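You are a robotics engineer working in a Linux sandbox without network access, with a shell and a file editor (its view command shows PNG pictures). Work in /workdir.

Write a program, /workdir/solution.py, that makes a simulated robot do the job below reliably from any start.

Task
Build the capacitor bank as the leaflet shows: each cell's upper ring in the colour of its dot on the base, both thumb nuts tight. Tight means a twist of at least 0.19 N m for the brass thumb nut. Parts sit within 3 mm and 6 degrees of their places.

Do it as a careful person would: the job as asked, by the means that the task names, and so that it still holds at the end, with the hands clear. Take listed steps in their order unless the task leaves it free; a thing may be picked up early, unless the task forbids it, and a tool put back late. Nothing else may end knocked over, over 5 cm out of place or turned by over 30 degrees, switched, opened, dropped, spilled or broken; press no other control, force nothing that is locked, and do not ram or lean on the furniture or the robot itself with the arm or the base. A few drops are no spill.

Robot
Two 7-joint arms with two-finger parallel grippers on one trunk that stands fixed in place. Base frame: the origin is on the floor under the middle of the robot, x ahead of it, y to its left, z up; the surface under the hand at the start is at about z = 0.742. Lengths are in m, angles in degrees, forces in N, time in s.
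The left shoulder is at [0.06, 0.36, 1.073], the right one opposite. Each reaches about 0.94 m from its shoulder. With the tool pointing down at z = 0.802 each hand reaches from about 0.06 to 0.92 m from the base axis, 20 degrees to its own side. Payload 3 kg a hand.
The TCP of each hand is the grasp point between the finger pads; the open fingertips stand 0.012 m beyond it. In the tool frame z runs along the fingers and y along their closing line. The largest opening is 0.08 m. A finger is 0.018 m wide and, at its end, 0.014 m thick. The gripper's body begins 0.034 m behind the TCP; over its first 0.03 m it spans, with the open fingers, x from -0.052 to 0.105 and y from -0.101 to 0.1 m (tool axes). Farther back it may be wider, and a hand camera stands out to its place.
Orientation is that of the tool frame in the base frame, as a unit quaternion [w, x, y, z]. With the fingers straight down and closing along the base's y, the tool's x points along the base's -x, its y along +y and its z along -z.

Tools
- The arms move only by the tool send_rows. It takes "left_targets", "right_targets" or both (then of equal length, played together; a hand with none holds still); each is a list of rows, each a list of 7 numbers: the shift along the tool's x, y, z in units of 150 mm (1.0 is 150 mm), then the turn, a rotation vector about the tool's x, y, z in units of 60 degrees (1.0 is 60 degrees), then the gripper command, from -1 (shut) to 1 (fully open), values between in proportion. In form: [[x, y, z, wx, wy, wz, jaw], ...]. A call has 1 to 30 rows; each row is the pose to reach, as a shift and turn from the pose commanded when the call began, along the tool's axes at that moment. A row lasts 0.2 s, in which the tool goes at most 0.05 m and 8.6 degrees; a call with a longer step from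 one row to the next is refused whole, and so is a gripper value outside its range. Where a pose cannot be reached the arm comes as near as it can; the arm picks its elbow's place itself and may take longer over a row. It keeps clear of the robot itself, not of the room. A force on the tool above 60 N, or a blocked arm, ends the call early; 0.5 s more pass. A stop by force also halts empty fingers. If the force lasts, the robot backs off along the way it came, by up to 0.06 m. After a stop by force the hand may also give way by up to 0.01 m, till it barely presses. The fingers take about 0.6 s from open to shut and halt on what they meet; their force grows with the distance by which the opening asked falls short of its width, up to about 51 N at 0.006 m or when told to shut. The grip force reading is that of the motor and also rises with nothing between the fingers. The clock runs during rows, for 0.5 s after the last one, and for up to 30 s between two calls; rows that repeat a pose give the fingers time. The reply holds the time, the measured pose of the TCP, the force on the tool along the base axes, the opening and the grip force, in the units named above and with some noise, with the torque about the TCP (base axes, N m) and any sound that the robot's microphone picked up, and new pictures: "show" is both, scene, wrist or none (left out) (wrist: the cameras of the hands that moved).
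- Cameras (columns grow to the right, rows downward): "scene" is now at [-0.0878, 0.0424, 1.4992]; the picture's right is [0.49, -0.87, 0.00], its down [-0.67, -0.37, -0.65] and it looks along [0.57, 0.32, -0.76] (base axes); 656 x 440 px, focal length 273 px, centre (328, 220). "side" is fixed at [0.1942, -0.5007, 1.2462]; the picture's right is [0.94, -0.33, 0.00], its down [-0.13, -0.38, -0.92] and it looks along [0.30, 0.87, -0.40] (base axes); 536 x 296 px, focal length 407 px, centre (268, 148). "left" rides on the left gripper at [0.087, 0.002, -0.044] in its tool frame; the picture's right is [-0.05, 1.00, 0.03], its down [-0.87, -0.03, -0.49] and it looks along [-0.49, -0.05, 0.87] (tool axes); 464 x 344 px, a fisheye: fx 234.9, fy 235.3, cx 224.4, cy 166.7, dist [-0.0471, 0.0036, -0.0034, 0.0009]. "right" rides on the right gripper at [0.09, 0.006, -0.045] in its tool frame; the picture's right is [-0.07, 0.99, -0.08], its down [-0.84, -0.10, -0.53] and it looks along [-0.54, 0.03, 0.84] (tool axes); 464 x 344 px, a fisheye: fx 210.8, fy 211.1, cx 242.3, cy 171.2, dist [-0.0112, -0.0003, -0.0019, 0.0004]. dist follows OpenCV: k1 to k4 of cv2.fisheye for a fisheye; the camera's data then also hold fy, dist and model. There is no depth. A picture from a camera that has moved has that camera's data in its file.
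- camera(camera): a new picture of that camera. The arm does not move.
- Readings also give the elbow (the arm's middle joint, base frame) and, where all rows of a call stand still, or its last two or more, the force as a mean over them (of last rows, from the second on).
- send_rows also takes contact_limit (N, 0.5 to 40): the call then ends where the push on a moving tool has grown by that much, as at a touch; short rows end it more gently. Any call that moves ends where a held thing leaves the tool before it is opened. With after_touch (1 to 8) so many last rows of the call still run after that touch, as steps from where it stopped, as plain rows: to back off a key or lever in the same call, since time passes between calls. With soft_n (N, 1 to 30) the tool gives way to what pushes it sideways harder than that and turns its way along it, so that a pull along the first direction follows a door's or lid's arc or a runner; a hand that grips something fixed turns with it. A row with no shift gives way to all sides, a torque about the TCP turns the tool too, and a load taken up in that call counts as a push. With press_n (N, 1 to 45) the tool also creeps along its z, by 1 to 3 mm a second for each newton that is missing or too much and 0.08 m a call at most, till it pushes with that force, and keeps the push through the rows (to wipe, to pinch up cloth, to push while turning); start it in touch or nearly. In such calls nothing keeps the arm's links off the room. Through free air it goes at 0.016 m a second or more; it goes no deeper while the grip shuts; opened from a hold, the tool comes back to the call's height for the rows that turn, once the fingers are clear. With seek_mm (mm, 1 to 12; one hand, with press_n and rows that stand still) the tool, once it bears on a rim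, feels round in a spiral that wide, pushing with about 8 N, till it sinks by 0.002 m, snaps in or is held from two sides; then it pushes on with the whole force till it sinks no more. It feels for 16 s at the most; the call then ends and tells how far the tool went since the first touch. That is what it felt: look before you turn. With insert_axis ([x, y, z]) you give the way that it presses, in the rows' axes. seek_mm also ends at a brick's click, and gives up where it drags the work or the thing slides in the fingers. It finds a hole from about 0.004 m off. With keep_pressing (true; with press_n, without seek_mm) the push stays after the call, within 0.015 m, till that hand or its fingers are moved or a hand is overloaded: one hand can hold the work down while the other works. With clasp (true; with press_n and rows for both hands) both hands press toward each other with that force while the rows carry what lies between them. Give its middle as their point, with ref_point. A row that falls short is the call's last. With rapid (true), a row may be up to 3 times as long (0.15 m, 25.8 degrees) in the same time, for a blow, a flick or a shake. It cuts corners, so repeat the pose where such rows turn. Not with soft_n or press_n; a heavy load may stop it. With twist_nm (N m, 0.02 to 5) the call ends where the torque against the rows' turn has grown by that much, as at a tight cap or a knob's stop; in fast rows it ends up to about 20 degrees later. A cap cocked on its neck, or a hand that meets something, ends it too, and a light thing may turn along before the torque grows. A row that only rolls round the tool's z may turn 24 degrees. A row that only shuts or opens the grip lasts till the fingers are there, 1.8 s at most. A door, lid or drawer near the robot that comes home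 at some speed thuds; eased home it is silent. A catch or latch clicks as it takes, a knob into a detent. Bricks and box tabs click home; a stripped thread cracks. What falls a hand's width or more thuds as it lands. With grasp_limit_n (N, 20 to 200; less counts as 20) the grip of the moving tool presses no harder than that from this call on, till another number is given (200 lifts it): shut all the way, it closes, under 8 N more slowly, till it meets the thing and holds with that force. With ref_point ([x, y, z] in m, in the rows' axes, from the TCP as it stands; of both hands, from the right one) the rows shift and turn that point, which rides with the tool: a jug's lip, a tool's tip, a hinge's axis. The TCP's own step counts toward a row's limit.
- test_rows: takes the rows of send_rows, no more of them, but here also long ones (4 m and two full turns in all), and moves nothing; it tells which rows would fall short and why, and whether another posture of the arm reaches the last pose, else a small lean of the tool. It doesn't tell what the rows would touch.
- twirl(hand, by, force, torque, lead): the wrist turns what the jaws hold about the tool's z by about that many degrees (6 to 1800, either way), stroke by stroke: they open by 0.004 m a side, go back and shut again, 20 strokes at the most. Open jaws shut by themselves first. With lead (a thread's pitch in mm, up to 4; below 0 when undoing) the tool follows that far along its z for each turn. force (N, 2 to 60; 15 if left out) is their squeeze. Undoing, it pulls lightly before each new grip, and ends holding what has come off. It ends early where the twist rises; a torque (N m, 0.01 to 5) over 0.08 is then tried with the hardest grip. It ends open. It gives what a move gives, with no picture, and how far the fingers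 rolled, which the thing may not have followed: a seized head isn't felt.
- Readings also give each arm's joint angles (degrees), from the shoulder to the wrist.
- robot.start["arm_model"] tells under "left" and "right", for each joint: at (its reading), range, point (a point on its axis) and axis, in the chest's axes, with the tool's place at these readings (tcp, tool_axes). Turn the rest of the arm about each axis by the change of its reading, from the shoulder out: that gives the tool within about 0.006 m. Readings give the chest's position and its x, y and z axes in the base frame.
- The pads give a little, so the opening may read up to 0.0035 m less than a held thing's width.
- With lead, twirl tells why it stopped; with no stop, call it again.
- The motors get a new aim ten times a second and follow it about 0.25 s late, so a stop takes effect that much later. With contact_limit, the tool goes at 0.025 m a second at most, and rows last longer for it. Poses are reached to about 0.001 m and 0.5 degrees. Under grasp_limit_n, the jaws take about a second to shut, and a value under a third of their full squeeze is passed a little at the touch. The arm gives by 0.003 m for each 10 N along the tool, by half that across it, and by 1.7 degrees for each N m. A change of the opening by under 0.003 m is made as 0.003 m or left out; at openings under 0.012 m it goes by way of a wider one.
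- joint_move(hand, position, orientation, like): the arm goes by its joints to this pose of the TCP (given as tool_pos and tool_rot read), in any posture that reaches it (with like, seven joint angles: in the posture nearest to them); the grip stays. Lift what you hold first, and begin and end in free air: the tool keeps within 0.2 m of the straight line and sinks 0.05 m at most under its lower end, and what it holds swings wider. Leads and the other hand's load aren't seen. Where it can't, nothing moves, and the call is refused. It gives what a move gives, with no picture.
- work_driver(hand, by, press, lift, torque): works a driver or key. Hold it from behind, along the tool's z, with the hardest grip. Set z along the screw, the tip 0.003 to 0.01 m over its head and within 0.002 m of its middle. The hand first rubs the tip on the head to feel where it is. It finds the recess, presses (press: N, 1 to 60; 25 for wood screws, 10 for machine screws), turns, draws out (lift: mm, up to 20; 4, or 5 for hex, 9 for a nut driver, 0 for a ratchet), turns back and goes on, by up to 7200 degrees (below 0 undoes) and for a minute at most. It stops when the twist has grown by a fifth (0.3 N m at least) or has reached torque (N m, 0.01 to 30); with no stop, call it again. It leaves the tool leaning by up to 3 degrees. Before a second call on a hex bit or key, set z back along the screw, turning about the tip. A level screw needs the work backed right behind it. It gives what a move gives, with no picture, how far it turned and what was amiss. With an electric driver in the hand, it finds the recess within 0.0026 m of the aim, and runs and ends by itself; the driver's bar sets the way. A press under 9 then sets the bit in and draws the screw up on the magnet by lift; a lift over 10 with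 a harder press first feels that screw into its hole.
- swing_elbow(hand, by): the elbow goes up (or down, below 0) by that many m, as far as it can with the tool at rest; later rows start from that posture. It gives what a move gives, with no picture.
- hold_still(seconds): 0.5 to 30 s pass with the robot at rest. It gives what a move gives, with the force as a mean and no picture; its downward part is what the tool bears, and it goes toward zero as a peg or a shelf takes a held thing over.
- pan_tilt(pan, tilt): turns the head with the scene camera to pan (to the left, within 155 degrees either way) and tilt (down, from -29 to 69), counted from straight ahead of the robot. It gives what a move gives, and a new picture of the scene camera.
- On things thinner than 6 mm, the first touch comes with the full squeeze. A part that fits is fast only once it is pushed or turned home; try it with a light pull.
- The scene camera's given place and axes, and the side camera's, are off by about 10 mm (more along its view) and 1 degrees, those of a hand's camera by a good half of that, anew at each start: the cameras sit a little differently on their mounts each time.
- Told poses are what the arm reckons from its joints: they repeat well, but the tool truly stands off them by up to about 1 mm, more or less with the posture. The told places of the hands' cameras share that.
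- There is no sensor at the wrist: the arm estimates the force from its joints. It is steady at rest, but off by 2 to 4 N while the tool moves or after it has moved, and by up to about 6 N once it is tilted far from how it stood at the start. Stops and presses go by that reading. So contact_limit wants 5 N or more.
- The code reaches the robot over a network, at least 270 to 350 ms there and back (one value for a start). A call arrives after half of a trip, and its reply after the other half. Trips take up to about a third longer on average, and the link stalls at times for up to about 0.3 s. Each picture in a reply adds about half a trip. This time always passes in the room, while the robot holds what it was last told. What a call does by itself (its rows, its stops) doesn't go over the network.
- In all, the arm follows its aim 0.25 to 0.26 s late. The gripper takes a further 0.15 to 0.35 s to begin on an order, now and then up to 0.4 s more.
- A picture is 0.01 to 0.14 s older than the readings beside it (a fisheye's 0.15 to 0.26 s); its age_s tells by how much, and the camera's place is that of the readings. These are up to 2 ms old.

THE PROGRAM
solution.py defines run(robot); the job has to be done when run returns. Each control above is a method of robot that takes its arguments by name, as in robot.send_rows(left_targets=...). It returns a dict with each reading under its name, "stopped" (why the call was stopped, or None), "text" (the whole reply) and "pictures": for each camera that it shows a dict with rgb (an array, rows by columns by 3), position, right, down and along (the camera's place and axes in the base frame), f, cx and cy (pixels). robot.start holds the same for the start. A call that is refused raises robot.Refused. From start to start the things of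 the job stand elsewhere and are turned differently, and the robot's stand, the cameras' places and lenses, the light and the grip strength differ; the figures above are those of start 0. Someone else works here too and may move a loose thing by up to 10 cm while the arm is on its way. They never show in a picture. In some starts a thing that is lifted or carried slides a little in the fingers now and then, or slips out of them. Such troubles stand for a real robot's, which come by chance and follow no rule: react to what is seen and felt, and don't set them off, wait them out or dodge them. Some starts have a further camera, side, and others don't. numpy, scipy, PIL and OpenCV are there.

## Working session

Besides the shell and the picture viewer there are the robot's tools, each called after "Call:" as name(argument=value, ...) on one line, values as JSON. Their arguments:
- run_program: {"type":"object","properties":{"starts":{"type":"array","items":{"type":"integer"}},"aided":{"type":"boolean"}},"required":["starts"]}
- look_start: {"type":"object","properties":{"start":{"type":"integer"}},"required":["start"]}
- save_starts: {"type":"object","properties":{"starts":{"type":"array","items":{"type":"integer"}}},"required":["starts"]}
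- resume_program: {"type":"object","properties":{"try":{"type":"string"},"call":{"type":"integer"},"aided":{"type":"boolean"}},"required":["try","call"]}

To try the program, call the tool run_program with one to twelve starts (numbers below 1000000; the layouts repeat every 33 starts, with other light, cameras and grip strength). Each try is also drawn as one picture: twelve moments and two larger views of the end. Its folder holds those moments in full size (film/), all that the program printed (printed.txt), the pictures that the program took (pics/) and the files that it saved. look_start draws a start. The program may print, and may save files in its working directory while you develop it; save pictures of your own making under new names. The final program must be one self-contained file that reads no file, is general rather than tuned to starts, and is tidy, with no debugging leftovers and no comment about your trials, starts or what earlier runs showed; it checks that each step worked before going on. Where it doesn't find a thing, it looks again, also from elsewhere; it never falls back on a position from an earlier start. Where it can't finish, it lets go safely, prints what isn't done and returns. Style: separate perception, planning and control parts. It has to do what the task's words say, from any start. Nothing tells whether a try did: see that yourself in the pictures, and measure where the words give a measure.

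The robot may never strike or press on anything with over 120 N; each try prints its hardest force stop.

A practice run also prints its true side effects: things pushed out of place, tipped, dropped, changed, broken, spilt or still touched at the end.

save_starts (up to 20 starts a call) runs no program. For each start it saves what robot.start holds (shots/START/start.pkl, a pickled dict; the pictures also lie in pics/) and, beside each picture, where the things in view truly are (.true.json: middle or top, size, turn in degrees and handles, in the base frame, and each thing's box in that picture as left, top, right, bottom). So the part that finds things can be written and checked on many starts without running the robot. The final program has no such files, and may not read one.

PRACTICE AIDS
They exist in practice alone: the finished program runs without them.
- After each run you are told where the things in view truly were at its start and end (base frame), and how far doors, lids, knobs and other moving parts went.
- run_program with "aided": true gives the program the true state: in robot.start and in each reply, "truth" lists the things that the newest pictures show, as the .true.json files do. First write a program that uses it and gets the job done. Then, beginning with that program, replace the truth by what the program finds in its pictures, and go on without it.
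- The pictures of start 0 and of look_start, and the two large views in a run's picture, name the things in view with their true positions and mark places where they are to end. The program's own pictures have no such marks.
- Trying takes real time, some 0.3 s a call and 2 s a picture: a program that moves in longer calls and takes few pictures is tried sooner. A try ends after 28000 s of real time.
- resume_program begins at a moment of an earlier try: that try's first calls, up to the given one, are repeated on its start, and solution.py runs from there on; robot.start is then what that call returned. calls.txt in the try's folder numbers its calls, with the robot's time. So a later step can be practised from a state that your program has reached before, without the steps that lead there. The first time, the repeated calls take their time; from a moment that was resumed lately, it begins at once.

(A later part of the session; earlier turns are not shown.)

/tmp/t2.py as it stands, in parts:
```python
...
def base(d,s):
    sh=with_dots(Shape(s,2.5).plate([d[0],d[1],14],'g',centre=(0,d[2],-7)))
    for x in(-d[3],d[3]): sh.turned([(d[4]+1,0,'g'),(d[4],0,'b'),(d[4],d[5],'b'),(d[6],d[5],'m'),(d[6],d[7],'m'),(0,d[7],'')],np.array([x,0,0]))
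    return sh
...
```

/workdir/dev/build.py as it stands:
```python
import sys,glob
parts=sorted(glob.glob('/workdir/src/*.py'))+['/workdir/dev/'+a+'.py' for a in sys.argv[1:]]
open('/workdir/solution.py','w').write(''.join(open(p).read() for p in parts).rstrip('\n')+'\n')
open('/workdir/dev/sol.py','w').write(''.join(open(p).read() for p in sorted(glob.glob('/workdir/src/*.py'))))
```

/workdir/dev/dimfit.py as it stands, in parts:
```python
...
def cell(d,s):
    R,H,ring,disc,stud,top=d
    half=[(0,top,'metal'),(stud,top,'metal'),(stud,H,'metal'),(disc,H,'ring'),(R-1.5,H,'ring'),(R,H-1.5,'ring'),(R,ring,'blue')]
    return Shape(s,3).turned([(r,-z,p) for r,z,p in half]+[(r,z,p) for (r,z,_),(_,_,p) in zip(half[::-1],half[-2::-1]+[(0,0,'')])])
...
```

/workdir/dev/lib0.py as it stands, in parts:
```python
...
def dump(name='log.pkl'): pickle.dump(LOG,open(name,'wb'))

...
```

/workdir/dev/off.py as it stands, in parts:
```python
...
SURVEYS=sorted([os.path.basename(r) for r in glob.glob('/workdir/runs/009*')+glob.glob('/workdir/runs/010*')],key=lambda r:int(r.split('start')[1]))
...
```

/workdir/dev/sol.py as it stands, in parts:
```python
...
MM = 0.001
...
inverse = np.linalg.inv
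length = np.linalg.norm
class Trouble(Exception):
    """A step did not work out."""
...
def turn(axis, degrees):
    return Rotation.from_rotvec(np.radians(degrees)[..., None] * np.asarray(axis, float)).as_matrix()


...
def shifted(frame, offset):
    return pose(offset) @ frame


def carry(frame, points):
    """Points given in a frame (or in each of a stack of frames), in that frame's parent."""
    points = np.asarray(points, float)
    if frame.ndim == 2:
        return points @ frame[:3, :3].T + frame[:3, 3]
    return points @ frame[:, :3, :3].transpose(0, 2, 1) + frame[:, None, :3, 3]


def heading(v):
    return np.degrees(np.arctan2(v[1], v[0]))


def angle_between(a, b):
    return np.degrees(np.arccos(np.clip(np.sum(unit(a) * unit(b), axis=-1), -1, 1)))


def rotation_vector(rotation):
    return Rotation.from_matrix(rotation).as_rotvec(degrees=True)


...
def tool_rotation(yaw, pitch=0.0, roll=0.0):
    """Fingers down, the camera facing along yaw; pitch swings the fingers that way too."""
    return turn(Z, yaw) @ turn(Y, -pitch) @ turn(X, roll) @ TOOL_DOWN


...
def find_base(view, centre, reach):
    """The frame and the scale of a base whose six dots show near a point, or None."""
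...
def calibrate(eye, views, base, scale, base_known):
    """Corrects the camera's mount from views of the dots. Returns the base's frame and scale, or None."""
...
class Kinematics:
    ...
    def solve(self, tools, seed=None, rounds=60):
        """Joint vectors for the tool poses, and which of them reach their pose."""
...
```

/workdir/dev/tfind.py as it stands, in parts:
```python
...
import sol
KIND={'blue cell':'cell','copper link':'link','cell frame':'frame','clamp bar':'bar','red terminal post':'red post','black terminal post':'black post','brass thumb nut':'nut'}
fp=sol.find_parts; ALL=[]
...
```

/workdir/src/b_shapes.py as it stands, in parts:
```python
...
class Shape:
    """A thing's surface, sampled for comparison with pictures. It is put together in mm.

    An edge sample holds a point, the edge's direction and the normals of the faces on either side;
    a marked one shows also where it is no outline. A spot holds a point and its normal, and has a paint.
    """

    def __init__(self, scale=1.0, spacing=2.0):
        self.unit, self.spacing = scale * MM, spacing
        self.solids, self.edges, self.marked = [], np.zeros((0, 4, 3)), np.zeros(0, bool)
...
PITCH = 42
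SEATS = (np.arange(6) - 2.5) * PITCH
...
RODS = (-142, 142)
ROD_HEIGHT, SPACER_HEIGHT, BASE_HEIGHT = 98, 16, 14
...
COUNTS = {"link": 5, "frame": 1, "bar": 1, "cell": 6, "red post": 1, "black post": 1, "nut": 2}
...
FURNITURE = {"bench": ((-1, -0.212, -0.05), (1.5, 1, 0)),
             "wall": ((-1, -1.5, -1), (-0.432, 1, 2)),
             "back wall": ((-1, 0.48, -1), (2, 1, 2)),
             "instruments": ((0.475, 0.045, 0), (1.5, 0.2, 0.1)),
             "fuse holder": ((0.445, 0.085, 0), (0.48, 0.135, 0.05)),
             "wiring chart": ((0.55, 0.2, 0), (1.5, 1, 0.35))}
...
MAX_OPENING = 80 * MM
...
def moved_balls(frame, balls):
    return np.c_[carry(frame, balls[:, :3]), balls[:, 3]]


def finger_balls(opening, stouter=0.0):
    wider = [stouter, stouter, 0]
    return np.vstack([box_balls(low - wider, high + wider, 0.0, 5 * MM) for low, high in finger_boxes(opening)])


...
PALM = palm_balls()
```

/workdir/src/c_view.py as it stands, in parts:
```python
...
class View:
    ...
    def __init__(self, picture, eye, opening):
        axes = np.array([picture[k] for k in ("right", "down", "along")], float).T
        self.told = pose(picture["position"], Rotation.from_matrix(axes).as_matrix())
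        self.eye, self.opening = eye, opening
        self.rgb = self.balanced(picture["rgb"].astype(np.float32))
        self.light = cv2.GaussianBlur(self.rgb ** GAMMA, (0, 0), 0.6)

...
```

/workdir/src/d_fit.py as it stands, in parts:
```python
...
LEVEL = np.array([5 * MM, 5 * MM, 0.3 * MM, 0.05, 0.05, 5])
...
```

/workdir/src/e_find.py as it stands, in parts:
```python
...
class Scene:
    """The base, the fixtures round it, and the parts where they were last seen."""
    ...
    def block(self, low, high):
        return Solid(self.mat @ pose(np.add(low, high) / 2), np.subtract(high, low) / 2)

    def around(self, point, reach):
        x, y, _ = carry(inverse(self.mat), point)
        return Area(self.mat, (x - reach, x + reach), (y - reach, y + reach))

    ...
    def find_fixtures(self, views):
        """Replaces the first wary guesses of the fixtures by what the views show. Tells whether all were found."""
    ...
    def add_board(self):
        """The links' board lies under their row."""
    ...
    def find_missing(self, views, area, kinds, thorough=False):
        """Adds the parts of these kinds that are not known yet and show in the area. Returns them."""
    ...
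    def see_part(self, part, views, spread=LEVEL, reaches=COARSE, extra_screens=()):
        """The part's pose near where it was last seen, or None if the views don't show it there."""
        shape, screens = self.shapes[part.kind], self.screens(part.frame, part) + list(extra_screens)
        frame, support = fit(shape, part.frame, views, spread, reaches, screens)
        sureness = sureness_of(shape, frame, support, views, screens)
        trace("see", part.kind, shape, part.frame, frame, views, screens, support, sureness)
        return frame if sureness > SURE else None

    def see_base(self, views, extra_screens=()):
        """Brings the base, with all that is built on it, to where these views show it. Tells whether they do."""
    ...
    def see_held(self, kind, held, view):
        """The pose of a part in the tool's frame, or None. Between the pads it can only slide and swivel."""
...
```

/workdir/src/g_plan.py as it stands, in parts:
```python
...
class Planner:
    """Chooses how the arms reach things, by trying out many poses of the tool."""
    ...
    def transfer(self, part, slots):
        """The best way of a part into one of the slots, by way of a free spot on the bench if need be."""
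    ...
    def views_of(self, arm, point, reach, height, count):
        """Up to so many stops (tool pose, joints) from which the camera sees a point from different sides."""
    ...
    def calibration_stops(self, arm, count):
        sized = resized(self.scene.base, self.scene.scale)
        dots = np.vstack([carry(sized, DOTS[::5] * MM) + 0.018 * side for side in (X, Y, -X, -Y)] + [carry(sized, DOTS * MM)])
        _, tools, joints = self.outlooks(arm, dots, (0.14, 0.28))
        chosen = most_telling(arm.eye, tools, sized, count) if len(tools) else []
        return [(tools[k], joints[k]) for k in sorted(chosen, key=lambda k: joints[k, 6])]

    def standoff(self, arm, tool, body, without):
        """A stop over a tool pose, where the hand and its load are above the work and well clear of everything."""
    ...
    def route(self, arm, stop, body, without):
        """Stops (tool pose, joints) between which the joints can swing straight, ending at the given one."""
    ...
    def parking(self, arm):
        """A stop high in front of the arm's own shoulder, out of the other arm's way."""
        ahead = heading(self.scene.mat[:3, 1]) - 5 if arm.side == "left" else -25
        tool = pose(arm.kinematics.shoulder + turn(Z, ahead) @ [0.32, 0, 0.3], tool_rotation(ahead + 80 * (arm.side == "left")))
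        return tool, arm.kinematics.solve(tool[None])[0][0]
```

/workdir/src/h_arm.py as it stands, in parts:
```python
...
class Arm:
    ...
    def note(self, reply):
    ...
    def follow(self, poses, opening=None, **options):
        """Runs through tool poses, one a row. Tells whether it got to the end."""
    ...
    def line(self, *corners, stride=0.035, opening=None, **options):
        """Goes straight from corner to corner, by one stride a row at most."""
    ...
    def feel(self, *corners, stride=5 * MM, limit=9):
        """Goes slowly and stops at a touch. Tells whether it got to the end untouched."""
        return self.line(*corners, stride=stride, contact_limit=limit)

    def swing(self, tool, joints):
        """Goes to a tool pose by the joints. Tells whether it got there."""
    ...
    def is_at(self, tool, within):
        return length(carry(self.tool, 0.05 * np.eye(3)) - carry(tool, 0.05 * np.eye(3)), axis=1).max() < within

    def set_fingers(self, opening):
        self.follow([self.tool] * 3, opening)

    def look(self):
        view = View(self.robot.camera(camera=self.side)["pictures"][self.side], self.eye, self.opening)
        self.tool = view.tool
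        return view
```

```bash
cd /workdir && cat > src/i_job.py <<'EOF'
# ======================================================================================
# The job
# ======================================================================================

@dataclass(eq=False)
class Slot:
    """A part's place in the bank (mm, in the base's frame)."""
    name: str
    kind: str
    x: float
    z: float
    entry: float  # so far over its place the part first meets what it goes into
    guides: list = field(default_factory=list)  # the slots whose parts it has to fit
    tilt: float = 0
    part: Part = None

    def pose(self, scene):
        return scene.base @ pose(np.array([self.x, 0, self.z]) * scene.unit, turn(X, self.tilt))

    def aim(self, scene):
        """Its pose, moved to suit where its guides really are."""
        if not self.guides:
            return self.pose(scene)
        shifts = []
        for guide in self.guides:
            local = inverse(scene.base) @ guide.part.frame
            lever = (self.x - guide.x) * local[1, 0] / local[0, 0] if guide.kind in PLATES else 0
            shifts.append([local[0, 3] - guide.x * scene.unit, local[1, 3] + lever * scene.unit, 0])
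        shares = {"cell": [0.7, 0.3], "link": [0.5, 0.5], "bar": [0.2, 0.2]}.get(self.kind, [1])
        skew = heading(np.subtract(shifts[1], shifts[0]) + PITCH * scene.unit * X) if self.kind == "link" else 0
        return shifted(self.pose(scene), scene.base[:3, :3] @ np.dot(shares, shifts)) @ pose(rotation=turn(Z, skew))

    def miss(self, scene, frame):
        """How far a pose is from the slot: across, in height, and in degrees."""
        local = inverse(self.pose(scene)) @ frame
        skew = 90 - abs(90 - angle_between(local[:3, 0], X)) if self.kind in PLATES else 0
        return length(local[:2, 3]), frame[2, 3] - self.pose(scene)[2, 3], max(skew, angle_between(local[:3, 2], Z))


def leaflet_steps():
    """The leaflet's steps in their order; within a step the order is free."""
    low_links = [Slot(f"lower link {k + 1}", "link", 2 * PITCH * (k - 1), 3, 5) for k in range(3)]
    frame = Slot("cell frame", "frame", 0, SPACER_HEIGHT + 4.5, ROD_HEIGHT - SPACER_HEIGHT)
    cells = [Slot(f"cell {k + 1}", "cell", x, 38, 20, [frame, low_links[k // 2]], 180 * (k % 2)) for k, x in enumerate(SEATS)]
    top_links = [Slot(f"upper link {k + 1}", "link", PITCH * (2 * k - 1), 73, 7, cells[2 * k + 1:2 * k + 3]) for k in range(2)]
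    posts = [Slot(kind, kind, cell.x, 81, 7, [cell]) for kind, cell in (("red post", cells[0]), ("black post", cells[5]))]
    bar = Slot("clamp bar", "bar", 0, 80, ROD_HEIGHT - 76, posts)
    nuts = [Slot(f"{end} thumb nut", "nut", x, 90.5, ROD_HEIGHT - 84) for end, x in zip(("left", "right"), RODS)]
    return [low_links, [frame], cells, top_links, posts, [bar], nuts]


class Job:
    def __init__(self, robot):
        self.robot, self.steps = robot, leaflet_steps()
        self.arms = [Arm(robot, "left"), Arm(robot, "right")]
        self.scene = self.planner = None

    def do(self):
        self.survey()
        for step in self.steps:
            self.complete(step)
        for arm in self.arms:
            self.park(arm)

    # ---- getting about

    def body(self, arm):
        """The hand with its load, as balls in the tool's frame."""
        load = [moved_balls(arm.held, self.scene.shapes[arm.load.kind].balls)] if arm.load else []
        return np.vstack([PALM, finger_balls(arm.opening)] + load)

    def travel(self, arm, stop):
        for tool, joints in self.planner.route(arm, stop, self.body(arm), arm.load):
            arm.parked = False
            if not arm.swing(tool, joints):
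                raise Trouble(f"the {arm.side} arm stopped on its way: {arm.stopped}")

    def park(self, arm):
        if not arm.parked:
            self.travel(arm, self.planner.parking(arm))
            arm.parked = True

    def go(self, arm, stop):
        """Goes to a stop, once the other arm is out of the way."""
        self.park(self.arms[arm is self.arms[0]])
        self.travel(arm, stop)

    def go_over(self, arm, tool):
        self.go(arm, self.planner.standoff(arm, tool, self.body(arm), arm.load))

    def descend(self, arm, tool):
        """From a standoff across to over a pose, and down to it."""
        if not (arm.line(shifted(tool, (arm.tool[2, 3] - tool[2, 3]) * Z), tool, stride=0.025) and arm.is_at(tool, 5 * MM)):
            raise Trouble(f"the {arm.side} hand did not get down: {arm.stopped}")

    def ascend(self, arm):
        """Straight up, and across to a standoff."""
        tool, _ = self.planner.standoff(arm, arm.tool, self.body(arm), arm.load)
        rise = tool[2, 3] - arm.tool[2, 3]
        arm.line(shifted(arm.tool, min(rise, 0.02) * Z), shifted(arm.tool, rise * Z), tool, stride=[0.008, 0.03, 0.03])

    # ---- looking round

    def look_round(self, arm, stops):
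        views = []
        for stop in stops:
            try:
                self.go(arm, stop)
            except Trouble as trouble:
                print(f"left out a view: {trouble}")
                continue
            arm.follow([arm.tool] * (1 if arm.asked_opening == MAX_OPENING else 4), MAX_OPENING)
            views.append(arm.look())
        return views

    def find_the_base(self):
        """Looks from high up round the place that the head looks at."""
        head, (left, right) = self.robot.start["pictures"]["scene"], self.arms
        middle = head["position"] + head["along"] * (ROUGH_BASE_TOP - head["position"][2]) / head["along"][2]
        self.scene = Scene(pose(middle, turn(Z, -90)), 1.0)
        self.planner = Planner(self.scene, self.arms)
        right.parked = right.swing(*self.planner.parking(right))
        for x, y, z, pitch in ((0.03, 0, 0.3, -5), (0.03, 0, 0.3, 15), (-0.03, -0.08, 0.32, 0), (-0.03, 0.06, 0.32, 0), (-0.06, 0, 0.22, 20)):
            reach = middle + [x, y, z] - left.kinematics.shoulder
            tool = pose(left.kinematics.shoulder + reach * min(1, 0.68 / length(reach)), tool_rotation(heading(reach) / 2, pitch))
            if left.swing(tool, left.kinematics.solve(tool[None])[0][0]) and left.follow([tool]):
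                found = find_base(left.look(), middle, 0.4)
                if found:
                    return found
        raise Trouble("the base was not found")

    def survey(self):
        """Calibrates each hand's camera on the base's dots, and looks over that hand's half of the bench."""
        self.scene = self.planner.scene = Scene(*self.find_the_base())
        overview = []
        for arm, places in zip(self.arms, SURVEY_PLACES):
            views, found = [], None
            for count in (8, 5, 5):
                if found is None:
                    views += self.look_round(arm, self.planner.calibration_stops(arm, count))
                    found = calibrate(arm.eye, views, self.scene.base, self.scene.scale, bool(overview))
            if found is None:
                raise Trouble(f"the {arm.side} camera could not be calibrated")
            if not overview:
                self.scene = self.planner.scene = Scene(*found)
            for x, y in places:
                overview += self.look_round(arm, self.planner.views_of(arm, carry(self.scene.mat, [x, y, 0]), 0.09, 0.28, 1))
        if not self.scene.find_fixtures(overview):
            raise Trouble("the mat, the tray or the leaflet was not found")
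        self.scene.find_missing(overview, self.scene.area, COUNTS)
        self.scene.add_board()

    def search(self, kind, points):
        """Looks for a part of this kind near each of the points in turn, from several sides."""
        for point in points:
            arm = min(self.arms, key=lambda a: length((point - a.kinematics.shoulder)[:2]) + 0.15 * a.parked)
            point = np.r_[point[:2], self.scene.bench]
            views = self.look_round(arm, self.planner.views_of(arm, point, 0.1, 0.25, 3))
            for thorough in (False, True):
                if len(views) > 1 and self.scene.find_missing(views, self.scene.around(point, 0.22), [kind], thorough):
                    return

    def find_again(self, part, points):
        self.scene.parts.remove(part)
        self.search(part.kind, points)

    # ---- handling parts

    def take(self, plan):
        arm, part, scene = plan.arm, plan.part, self.scene
        if arm.asked_opening < MAX_OPENING:
            arm.set_fingers(MAX_OPENING)
        self.go_over(arm, plan.take)
        self.descend(arm, shifted(plan.take, 0.06 * Z))
        seen = scene.see_part(part, [arm.look()], LEVEL * [1, 1, 2, 1, 1, part.kind in PLATES or abs(part.frame[2, 2]) < 0.9] + 1e-6)
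        if seen is None:
            raise Lost(f"the {part.kind} is not where it was", part.frame[:3, 3])
        tool, part.frame = seen @ inverse(part.frame) @ plan.take, seen
        if length(tool[:3, 3] - plan.take[:3, 3]) > 6 * MM:
            raise Trouble(f"the {part.kind} has moved a little")
        arm.set_fingers(plan.grip.width + TAKING_GAP)
        arm.feel(shifted(tool, 0.04 * Z), tool)
        if not arm.is_at(tool, 3 * MM):
            self.planner.failures.append(plan.take)
            raise Trouble(f"the fingers did not get round the {part.kind}")
        arm.set_fingers(0)
        print('   grip', arm.opening, plan.grip.width)
        if not -5 * MM < arm.opening - plan.grip.width < 2 * MM:
            arm.set_fingers(plan.grip.width + TAKING_GAP)
            self.planner.failures.append(plan.take)
            raise Lost(f"the fingers did not close on the {part.kind}", part.frame[:3, 3])
        arm.load, arm.held = part, shifted(inverse(plan.grip.tool), (inverse(arm.tool) @ tool)[:3, 3] * [1, 0, 1])
        self.ascend(arm)

    def check_load(self, arm):
        """Looks how the part lies in the fingers. Returns that view."""
        view = arm.look()
        held = self.scene.see_held(arm.load.kind, arm.held, view) if arm.opening > 4 * MM else None
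        if held is None:
            raise Lost(f"the {arm.load.kind} has slipped", arm.tool[:3, 3])
        arm.held, arm.load.frame = held, arm.tool @ held
        return view

    def take_aim(self, arm, slot, spin):
        """Looks at the load and at its slot. Returns the tool's pose that brings the one into the other."""
        view = self.check_load(arm)
        self.scene.see_base([view])
        for guide in slot.guides:
            self.see_built_in(guide, [view])
        return slot.aim(self.scene) @ spin @ inverse(arm.held)

    def see_built_in(self, slot, views):
        seen = self.scene.see_part(slot.part, views, np.array([MM, MM, 0.3 * MM, 0.05, 0.05, 1 if slot.kind in PLATES else 0.01]), (5, 3, 2, 2))
        if seen is not None:
            slot.part.frame = seen
        return seen is not None

    def insert(self, plan):
        """Lowers the load into its slot, and tries again a little aside if it catches."""
        arm, slot, scene = plan.arm, plan.slot, self.scene
        spin, entry = inverse(slot.pose(scene)) @ plan.leave @ inverse(plan.grip.tool), slot.entry * scene.unit
        if slot.kind == "bar":  # held over the base, it hides it
            self.go_over(arm, shifted(plan.leave, -0.11 * scene.base[:3, 1]))
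            scene.see_base([self.check_load(arm)])
        self.go_over(arm, plan.leave)
        self.descend(arm, shifted(self.take_aim(arm, slot, spin), (entry + 8 * MM) * Z))
        for aside in ASIDE:
            tool = shifted(self.take_aim(arm, slot, spin), scene.base[:3, :2] @ aside * MM)
            stages = {"frame": [entry - 12 * MM, 0], "nut": [entry - 3 * MM]}.get(slot.kind, [0])
            for height in stages:
                lead = min(arm.tool[2, 3] - tool[2, 3], entry + 3 * MM)
                arm.feel(*[shifted(tool, h * Z) for h in (lead, min(lead, height + 6 * MM), height - MM)], stride=[1.5 * MM, 4 * MM, 2 * MM], limit=7)
                print('   tool miss', (inverse(tool) @ arm.tool)[:3, 3] * 1e3, arm.force, bool(arm.stopped))
                self.check_load(arm)
                across, above, askew = slot.miss(scene, arm.load.frame)
                print('   in hand', round(across * 1e3, 1), round((above - height) * 1e3, 1), round(askew, 1))
                if slot.kind == "nut":
                    return
                if above - height > 2 * MM or askew > (1.5 if slot.kind in ("frame", "bar") else 3):
                    break
            else:
                return
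            arm.line(shifted(arm.tool, (tool[2, 3] + entry + 8 * MM - arm.tool[2, 3]) * Z), stride=8 * MM)
        raise Trouble(f"the {slot.name} does not go in")

    def let_go(self, arm):
        arm.set_fingers(arm.opening + 2 * MM + LEAVING_GAP)
        arm.load.frame, arm.load = arm.tool @ arm.held, None

    def tighten(self, arm):
        for _ in range(8):
            r = arm.note(self.robot.twirl(hand=arm.side, by=1800, torque=0.25, lead=1.0))
            print(r["text"][:300], r["text"][-500:], (inverse(self.scene.base) @ arm.tool)[:3, 3] * 1e3, arm.force)
            arm.look()
            if arm.stopped:
                break
        arm.load.frame, arm.load = arm.tool @ arm.held, None
        arm.asked_opening = arm.opening

    def build_in(self, plan):
        arm, slot, part = plan.arm, plan.slot, plan.part
        self.insert(plan)
        if slot.kind == "nut":
            self.tighten(arm)
        else:
            self.let_go(arm)
        slot.part, part.built_in = part, True
        self.ascend(arm)
        arm.set_fingers(MAX_OPENING)
        view = arm.look()
        self.scene.see_base([view])
        ok = self.see_built_in(slot, [view])
        print(slot.name, ok, np.array(slot.miss(self.scene, part.frame)) * [1e3, 1e3, 1])

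    def set_down(self, plan):
        """Lays the load on a free spot of the bench."""
        arm, spot = plan.arm, plan.leave @ inverse(plan.grip.tool)
        self.go_over(arm, plan.leave)
        self.check_load(arm)
        tool = spot @ inverse(arm.held)
        self.descend(arm, shifted(tool, 0.02 * Z))
        arm.feel(shifted(tool, 5 * MM * Z), shifted(tool, -2 * MM * Z), stride=[5 * MM, 2 * MM], limit=6)
        self.let_go(arm)
        plan.part.frame = spot
        self.ascend(arm)

    # ---- the leaflet's steps

    def choose(self, slots):
        """The next transfer toward these slots. Lying cells go first, while there is room to tip them in."""
        parts = [part for part in self.scene.parts if not part.built_in and part.kind in [slot.kind for slot in slots]]
        parts.sort(key=lambda part: (abs(part.frame[2, 2]) > 0.5, length((part.frame - self.scene.base)[:2, 3])))
        plans = []
        for part in parts:
            plans.append(self.planner.transfer(part, self.slots_for(part, parts, slots)))
            if plans[-1].cost < 9:
                break
        plan = min(plans, key=lambda option: option.cost, default=None)
        if plan is None or not np.isfinite(plan.cost):
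            raise Stuck(f"no {slots[0].kind} can be brought into its place")
        return plan

    @staticmethod
    def slots_for(part, parts, slots):
        """The slots that a part may have: a cell leaves those alone that standing cells fit as they stand."""
        slots = [slot for slot in slots if slot.kind == part.kind]

        def spare(tilt):
            standing = [other for other in parts if other is not part and abs(angle_between(other.frame[:3, 2], Z) - tilt) < 30]
            return sum(slot.tilt == tilt for slot in slots) > len(standing)

        return [slot for slot in slots if spare(slot.tilt)] or slots if part.kind == "cell" else slots[:1]

    def complete(self, step):
        for _ in range(8 + 3 * len(step)):
            slots = [slot for slot in step if slot.part is None]
            if not slots:
                return
            plan = self.choose(slots)
            print(f"{plan.arm.side} hand: {plan.part.kind} to {plan.slot.name if plan.slot else 'a free spot'}")
            trace("plan", plan)
            try:
                self.take(plan)
                self.build_in(plan) if plan.slot else self.set_down(plan)
            except Trouble as trouble:
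                print(f"trouble: {trouble}")
                self.recover(plan, trouble)

    def recover(self, plan, trouble):
        arm = plan.arm
        if arm.load and arm.opening > 4 * MM:
            raise Stuck(str(trouble))
        lost, place, arm.load = arm.load or isinstance(trouble, Lost), arm.tool[:3, 3], None
        self.ascend(arm)
        if lost:
            self.find_again(plan.part, [place])


class Lost(Trouble):
    pass


class Stuck(Exception):
    pass


ROUGH_BASE_TOP = 0.756
SURVEY_PLACES = ([(-0.05, -0.12), (-0.3, -0.12), (-0.32, 0.05), (-0.3, 0.2), (-0.05, 0.1)],
                 [(0.15, -0.12), (0.36, -0.12), (0.36, 0.04), (0.34, 0.19), (0.15, 0.1)])
ASIDE = np.array([(0, 0), (0, 0), (1, 0), (-1, 0), (0, 1), (0, -1), (1.6, 1.2), (-1.6, -1.2), (1.6, -1.2), (-1.6, 1.2)])


def run(robot):
    Job(robot).do()
EOF
cat > dev/rec.py <<'EOF'


# ---- dev recorder ----
import pickle as _pk, contextlib as _cl, time as _time, sys as _sys, traceback as _tb
np.set_printoptions(suppress=True, precision=2, linewidth=200)
LOG = []; TRACE = []; _NOW = [0]
def trace(tag, *a):
    if tag == 'plan':
        p = a[0]; print(f'   [{len(LOG)-1}] t={_NOW[0]:.0f} cost {p.cost:.1f} at {p.part.frame[:3,3]*1e3} tilt {angle_between(p.take[:3,2],-Z):.0f}/{angle_between(p.leave[:3,2],-Z):.0f} grip {p.grip.tool[:3,3]*1e3}')
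        TRACE.append((len(LOG)-1, tag, p.part.kind, p.take, p.leave, p.grip.tool, p.slot and p.slot.name)); return
    kind, shape, guess, frame, views, screens, support, sure = a
    v = views[0]; R = v.tool[:3, :3].T if tag == 'held' else np.eye(3)
    print(f'      [{len(LOG)-1}] {tag} {kind} d {(R@(frame-guess)[:3,3]*1e3).round(1)} r {(R@rotation_vector(frame[:3,:3]@guess[:3,:3].T)).round(1)} sup {support:.2f} {sure:.2f}')
    TRACE.append((len(LOG)-1, tag, kind, guess, frame, [(s.frame, s.half, s.round, s.holes) for s in screens], support, shape.unit / MM, v.eye.correction))
class _Rec:
    def __init__(s, robot): s._r = robot; s.start = robot.start; s.Refused = robot.Refused; LOG.append(('start', {}, robot.start))
    def __getattr__(s, name):
        f = getattr(s._r, name)
        def call(**kw):
            try: r = f(**kw)
            except s.Refused as e:
                LOG.append((name, kw, {'refused': str(e)})); print(f'   [{len(LOG)-1}] {name} REFUSED {e}'); raise
            LOG.append((name, kw, r)); _NOW[0] = r.get('clock', _NOW[0])
            if r.get('stopped') and 'as was asked' not in r['stopped']: print(f'   [{len(LOG)-1}] {name} STOP {r["stopped"]}')
            for k in r:
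                if not k.startswith(('left_', 'right_', 'chest', 'head')) and k not in ('stopped', 'text', 'clock', 'truth', 'pictures'): print(f'   [{len(LOG)-1}] KEY {k}: {r[k]}')
            return r
        return call
_run = run
def run(robot):
    try:
        with open('out.txt', 'w') as f, _cl.redirect_stdout(f):
            try: _run(_Rec(robot))
            except Exception: _tb.print_exc(file=f)
            print('cpu', round(_time.process_time(), 1))
    finally: _pk.dump(LOG, open('log.pkl', 'wb')); _pk.dump(TRACE, open('trace.pkl', 'wb'))
    print(''.join(open('out.txt').readlines()[-2:])[-250:])
EOF
python3 dev/build.py rec
cat > dev/tplan.py <<'EOF'
import sys,os,time; sys.path.insert(0,'/workdir/dev')
from dims import *
class Fake: Refused=Exception
def job_of(r):
    L,E,vs,o=survey(r); rb=Fake(); rb.start=L[0][2]; J=Job(rb); S0=pickle.load(open(f'/workdir/runs/{r}/scene.pkl','rb'))
    S=Scene(S0.base,S0.scale); S.mat,S.parts,S.fixtures,S.area=S0.mat,S0.parts,S0.fixtures,S0.area; S.fixtures.update({name: S.block(*c) for name, c in FURNITURE.items()})
    J.scene=S; J.planner=Planner(S,J.arms)
    for a in J.arms: a.eye.correction=o[a.side][1]
    return J
if __name__=='__main__':
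  for r in SURVEYS[int(sys.argv[1])::int(sys.argv[2])]:
    J=job_of(r); S=J.scene; out=[]; t=time.time()
    try:
      for step in J.steps:
        for _ in range(14):
            slots=[s for s in step if s.part is None]
            if not slots: break
            p=J.choose(slots); out.append('%s%s:%.1f(%.0f/%.0f)'%(p.arm.side[0].upper(),(p.slot.name[:2]+p.slot.name[-1]) if p.slot else '>'+p.part.kind[:2]+('E' if not p.grip.final else ''),p.cost,angle_between(p.take[:3,2],-Z),angle_between(p.leave[:3,2],-Z)))
            p.part.frame=p.leave@inverse(p.grip.tool)
            if p.slot: p.slot.part=p.part; p.part.built_in=True
            for a in J.arms: a.parked=a is not p.arm
    except Stuck as e: out.append(str(e))
    print(r,round(time.time()-t),' '.join(out),flush=True)
EOF
export OMP_NUM_THREADS=1 OPENBLAS_NUM_THREADS=1; (python3 dev/tfind.py 0 2 |grep -o "miss.*"; python3 dev/tplan.py 0 2) > /tmp/a.txt 2>&1 & python3 dev/tfind.py 1 2 | grep -o "miss.*"; python3 dev/tplan.py 1 2; wait; cat /tmp/a.txt
```

```text
miss [] | rest [(0.15, 'link'), (0.14, 'link')]
miss [] | rest [(0.17, 'link'), (0.15, 'link')]
miss [] | rest [(0.21, 'link'), (0.2, 'link')]
miss [] | rest [(0.07, 'nut'), (0.05, 'cell')]
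miss [] | rest [(0.17, 'link'), (0.13, 'nut')]
miss [] | rest [(0.16, 'nut'), (0.16, 'link')]
010_start3 84 R>liE:3.8(0/0) Rlo1:1.1(10/10) Rlo2:1.0(10/10) Llo3:1.5(10/10) Lcee:0.2(0/0) L>ceE:6.2(20/0) Lce5:2.4(35/55) Rce1:2.5(35/55) Rce4:0.7(15/15) Lce2:0.8(0/0) Lce6:0.6(5/5) no cell can be brought into its place
009_start7 167 R>liE:6.0(30/30) Rlo1:1.6(10/10) Rlo2:0.2(0/0) Rlo3:2.8(30/30) Rcee:0.2(0/0) Rce1:5.8(36/55) L>ce:5.3(5/5) Lce5:3.1(36/55) Lce6:0.7(15/15) Lce2:0.4(0/0) Lce4:0.6(5/5) L>ceE:15.4(50/0) Lce3:5.1(45/45) Lup1:0.2(0/0) Lup2:1.1(10/10) Rblt:0.4(0/0) Rret:0.2(10/10) Rclr:0.2(0/0) Rlet:0.0(0/0) Rrit:0.0(0/0)
010_start13 97 Rlo1:1.1(10/10) Rlo2:5.5(30/30) Llo3:1.5(10/10) Lcee:0.2(0/0) L>ce:6.0(5/5) Lce5:3.8(35/55) L>ce:8.2(15/15) Lce3:3.1(46/45) Lce4:0.4(0/0) Lce2:0.4(0/0) Lce6:0.6(5/5) no cell can be brought into its place
010_start21 93 L>liE:5.3(0/0) Llo1:2.1(0/0) Llo2:0.2(0/0) Llo3:6.2(30/30) Lcee:0.2(0/0) L>ceE:5.7(10/0) Lce5:3.1(36/55) L>ce:4.8(5/11) Rce3:3.2(46/45) L>ce:8.1(11/11) Rce1:3.8(46/45) Lce2:0.8(0/0) Lce4:0.4(0/0) Lce6:0.6(5/5) Lup1:0.2(0/0) Lup2:0.2(0/0) Lret:0.0(0/0) no black post can be brought into its place
010_start26 5 L>liE:6.0(0/0) Llo1:3.5(0/0) L>liE:4.0(0/0) Llo2:1.5(0/0) Llo3:1.1(10/10) no frame can be brought into its place
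Still running in the background as job /tmp/bash_jobs.1000/222ebc6cc05e (pid 2964).
```

```bash
cd /workdir && wc -l src/*.py dev/*.py && cat /tmp/a.txt | tail -60; tail -40 /tmp/bash_jobs.1000/222ebc6cc05e/stdout
```

```text
    85 src/a_head.py
   268 src/b_shapes.py
   142 src/c_view.py
    85 src/d_fit.py
   105 src/d_gcal.py
   335 src/e_find.py
   103 src/f_kin.py
   248 src/g_plan.py
    71 src/h_arm.py
   354 src/i_job.py
    37 dev/ba0.py
    15 dev/ba1.py
     4 dev/build.py
    24 dev/cam0.py
    25 dev/dimfit.py
    39 dev/dims.py
    35 dev/dots0.py
    10 dev/e1.py
    32 dev/e2.py
    22 dev/e3.py
    40 dev/e4.py
    32 dev/kin0.py
    49 dev/lib0.py
    17 dev/mont.py
    31 dev/off.py
     6 dev/quiet.py
    37 dev/rec.py
    15 dev/rect.py
    27 dev/rough.py
  1796 dev/sol.py
    48 dev/survey0.py
    29 dev/tfind.py
    23 dev/tplan.py
     6 dev/truth.py
  4195 total
miss [] | rest [(0.17, 'link'), (0.17, 'link')]
miss [] | rest [(0.07, 'nut'), (0.05, 'cell')]
miss [] | rest [(0.28, 'nut'), (0.23, 'nut')]
miss [] | rest [(0.16, 'link'), (0.16, 'nut')]
miss [] | rest [(0.06, 'black post'), (0.05, 'nut')]
miss [] | rest [(0.17, 'nut'), (0.08, 'cell')]
009_start0 93 Llo1:3.4(10/10) Llo2:0.2(0/0) Llo3:0.9(10/10) Lcee:0.2(0/0) Lce5:3.9(25/65) L>ceE:5.3(10/10) Lce3:2.3(35/55) L>ce:8.7(15/18) Lce1:5.8(45/45) Lce2:0.4(0/0) Lce4:0.4(0/0) Lce6:0.6(5/5) Lup1:0.2(0/0) Lup2:0.2(0/0) Lret:0.0(0/0) Lblt:0.0(0/0) Lclr:2.1(10/10) Llet:0.0(0/0) L>nuE:1.8(10/10) Lrit:0.0(0/0)
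010_start6 257 L>liE:4.6(0/0) Llo1:1.8(10/10) L>liE:2.9(0/0) Llo2:0.2(0/0) Llo3:4.1(7/10) Lcee:0.2(0/0) Lce5:4.0(35/55) L>ceE:5.1(10/0) Lce3:2.3(45/45) Lce2:0.4(0/0) Lce4:0.4(0/0) Lce6:0.6(5/5) L>ceE:9.4(20/0) Lce1:6.6(45/45) L>liE:2.7(0/0) Lup1:0.2(0/0) L>liE:2.7(0/0) Lup2:0.2(0/0) Lblt:0.0(0/0) Lret:3.6(50/50) Lclr:1.0(10/10) L>nuE:1.2(10/10) Llet:0.0(0/0) Lrit:0.0(0/0)
010_start11 76 Rlo1:3.6(20/20) Rlo2:0.2(0/0) R>liE:3.8(0/0) Llo3:1.3(0/0) Lcee:0.2(0/0) L>ce:5.8(5/11) Lce3:2.8(25/65) Lce5:4.3(35/55) L>ceE:6.6(40/0) Rce1:3.2(46/45) Lce2:0.8(0/0) Lce4:0.4(0/0) Lce6:0.7(5/5) Lup1:0.2(0/0) Lup2:0.2(0/0) Lret:0.0(0/0) Rblt:0.9(20/20) Lclr:0.6(0/0) Llet:0.0(0/0) Rrit:0.6(0/0)
010_start17 75 Rlo1:3.1(10/10) Rlo2:0.2(0/0) Llo3:1.7(10/10) Lcee:0.2(0/0) L>ce:8.5(5/5) Lce5:3.3(46/45) L>ceE:6.2(10/0) Lce1:3.6(46/45) Lce4:0.4(0/0) Lce2:0.4(0/0) Lce6:0.6(5/5) Lce3:0.4(0/0) Lup1:0.2(0/0) Lup2:0.2(0/0) Lblt:0.0(0/0) Rret:0.4(0/0) Rclr:0.2(0/0) R>nu:1.4(0/0) Llet:0.4(0/0) Rrit:0.4(0/0)
miss [] | rest [(0.15, 'link'), (0.14, 'link')]
miss [] | rest [(0.17, 'link'), (0.15, 'link')]
miss [] | rest [(0.21, 'link'), (0.2, 'link')]
miss [] | rest [(0.07, 'nut'), (0.05, 'cell')]
miss [] | rest [(0.17, 'link'), (0.13, 'nut')]
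miss [] | rest [(0.16, 'nut'), (0.16, 'link')]
010_start3 84 R>liE:3.8(0/0) Rlo1:1.1(10/10) Rlo2:1.0(10/10) Llo3:1.5(10/10) Lcee:0.2(0/0) L>ceE:6.2(20/0) Lce5:2.4(35/55) Rce1:2.5(35/55) Rce4:0.7(15/15) Lce2:0.8(0/0) Lce6:0.6(5/5) no cell can be brought into its place
009_start7 167 R>liE:6.0(30/30) Rlo1:1.6(10/10) Rlo2:0.2(0/0) Rlo3:2.8(30/30) Rcee:0.2(0/0) Rce1:5.8(36/55) L>ce:5.3(5/5) Lce5:3.1(36/55) Lce6:0.7(15/15) Lce2:0.4(0/0) Lce4:0.6(5/5) L>ceE:15.4(50/0) Lce3:5.1(45/45) Lup1:0.2(0/0) Lup2:1.1(10/10) Rblt:0.4(0/0) Rret:0.2(10/10) Rclr:0.2(0/0) Rlet:0.0(0/0) Rrit:0.0(0/0)
010_start13 97 Rlo1:1.1(10/10) Rlo2:5.5(30/30) Llo3:1.5(10/10) Lcee:0.2(0/0) L>ce:6.0(5/5) Lce5:3.8(35/55) L>ce:8.2(15/15) Lce3:3.1(46/45) Lce4:0.4(0/0) Lce2:0.4(0/0) Lce6:0.6(5/5) no cell can be brought into its place
010_start21 93 L>liE:5.3(0/0) Llo1:2.1(0/0) Llo2:0.2(0/0) Llo3:6.2(30/30) Lcee:0.2(0/0) L>ceE:5.7(10/0) Lce5:3.1(36/55) L>ce:4.8(5/11) Rce3:3.2(46/45) L>ce:8.1(11/11) Rce1:3.8(46/45) Lce2:0.8(0/0) Lce4:0.4(0/0) Lce6:0.6(5/5) Lup1:0.2(0/0) Lup2:0.2(0/0) Lret:0.0(0/0) no black post can be brought into its place
010_start26 5 L>liE:6.0(0/0) Llo1:3.5(0/0) L>liE:4.0(0/0) Llo2:1.5(0/0) Llo3:1.1(10/10) no frame can be brought into its place
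```

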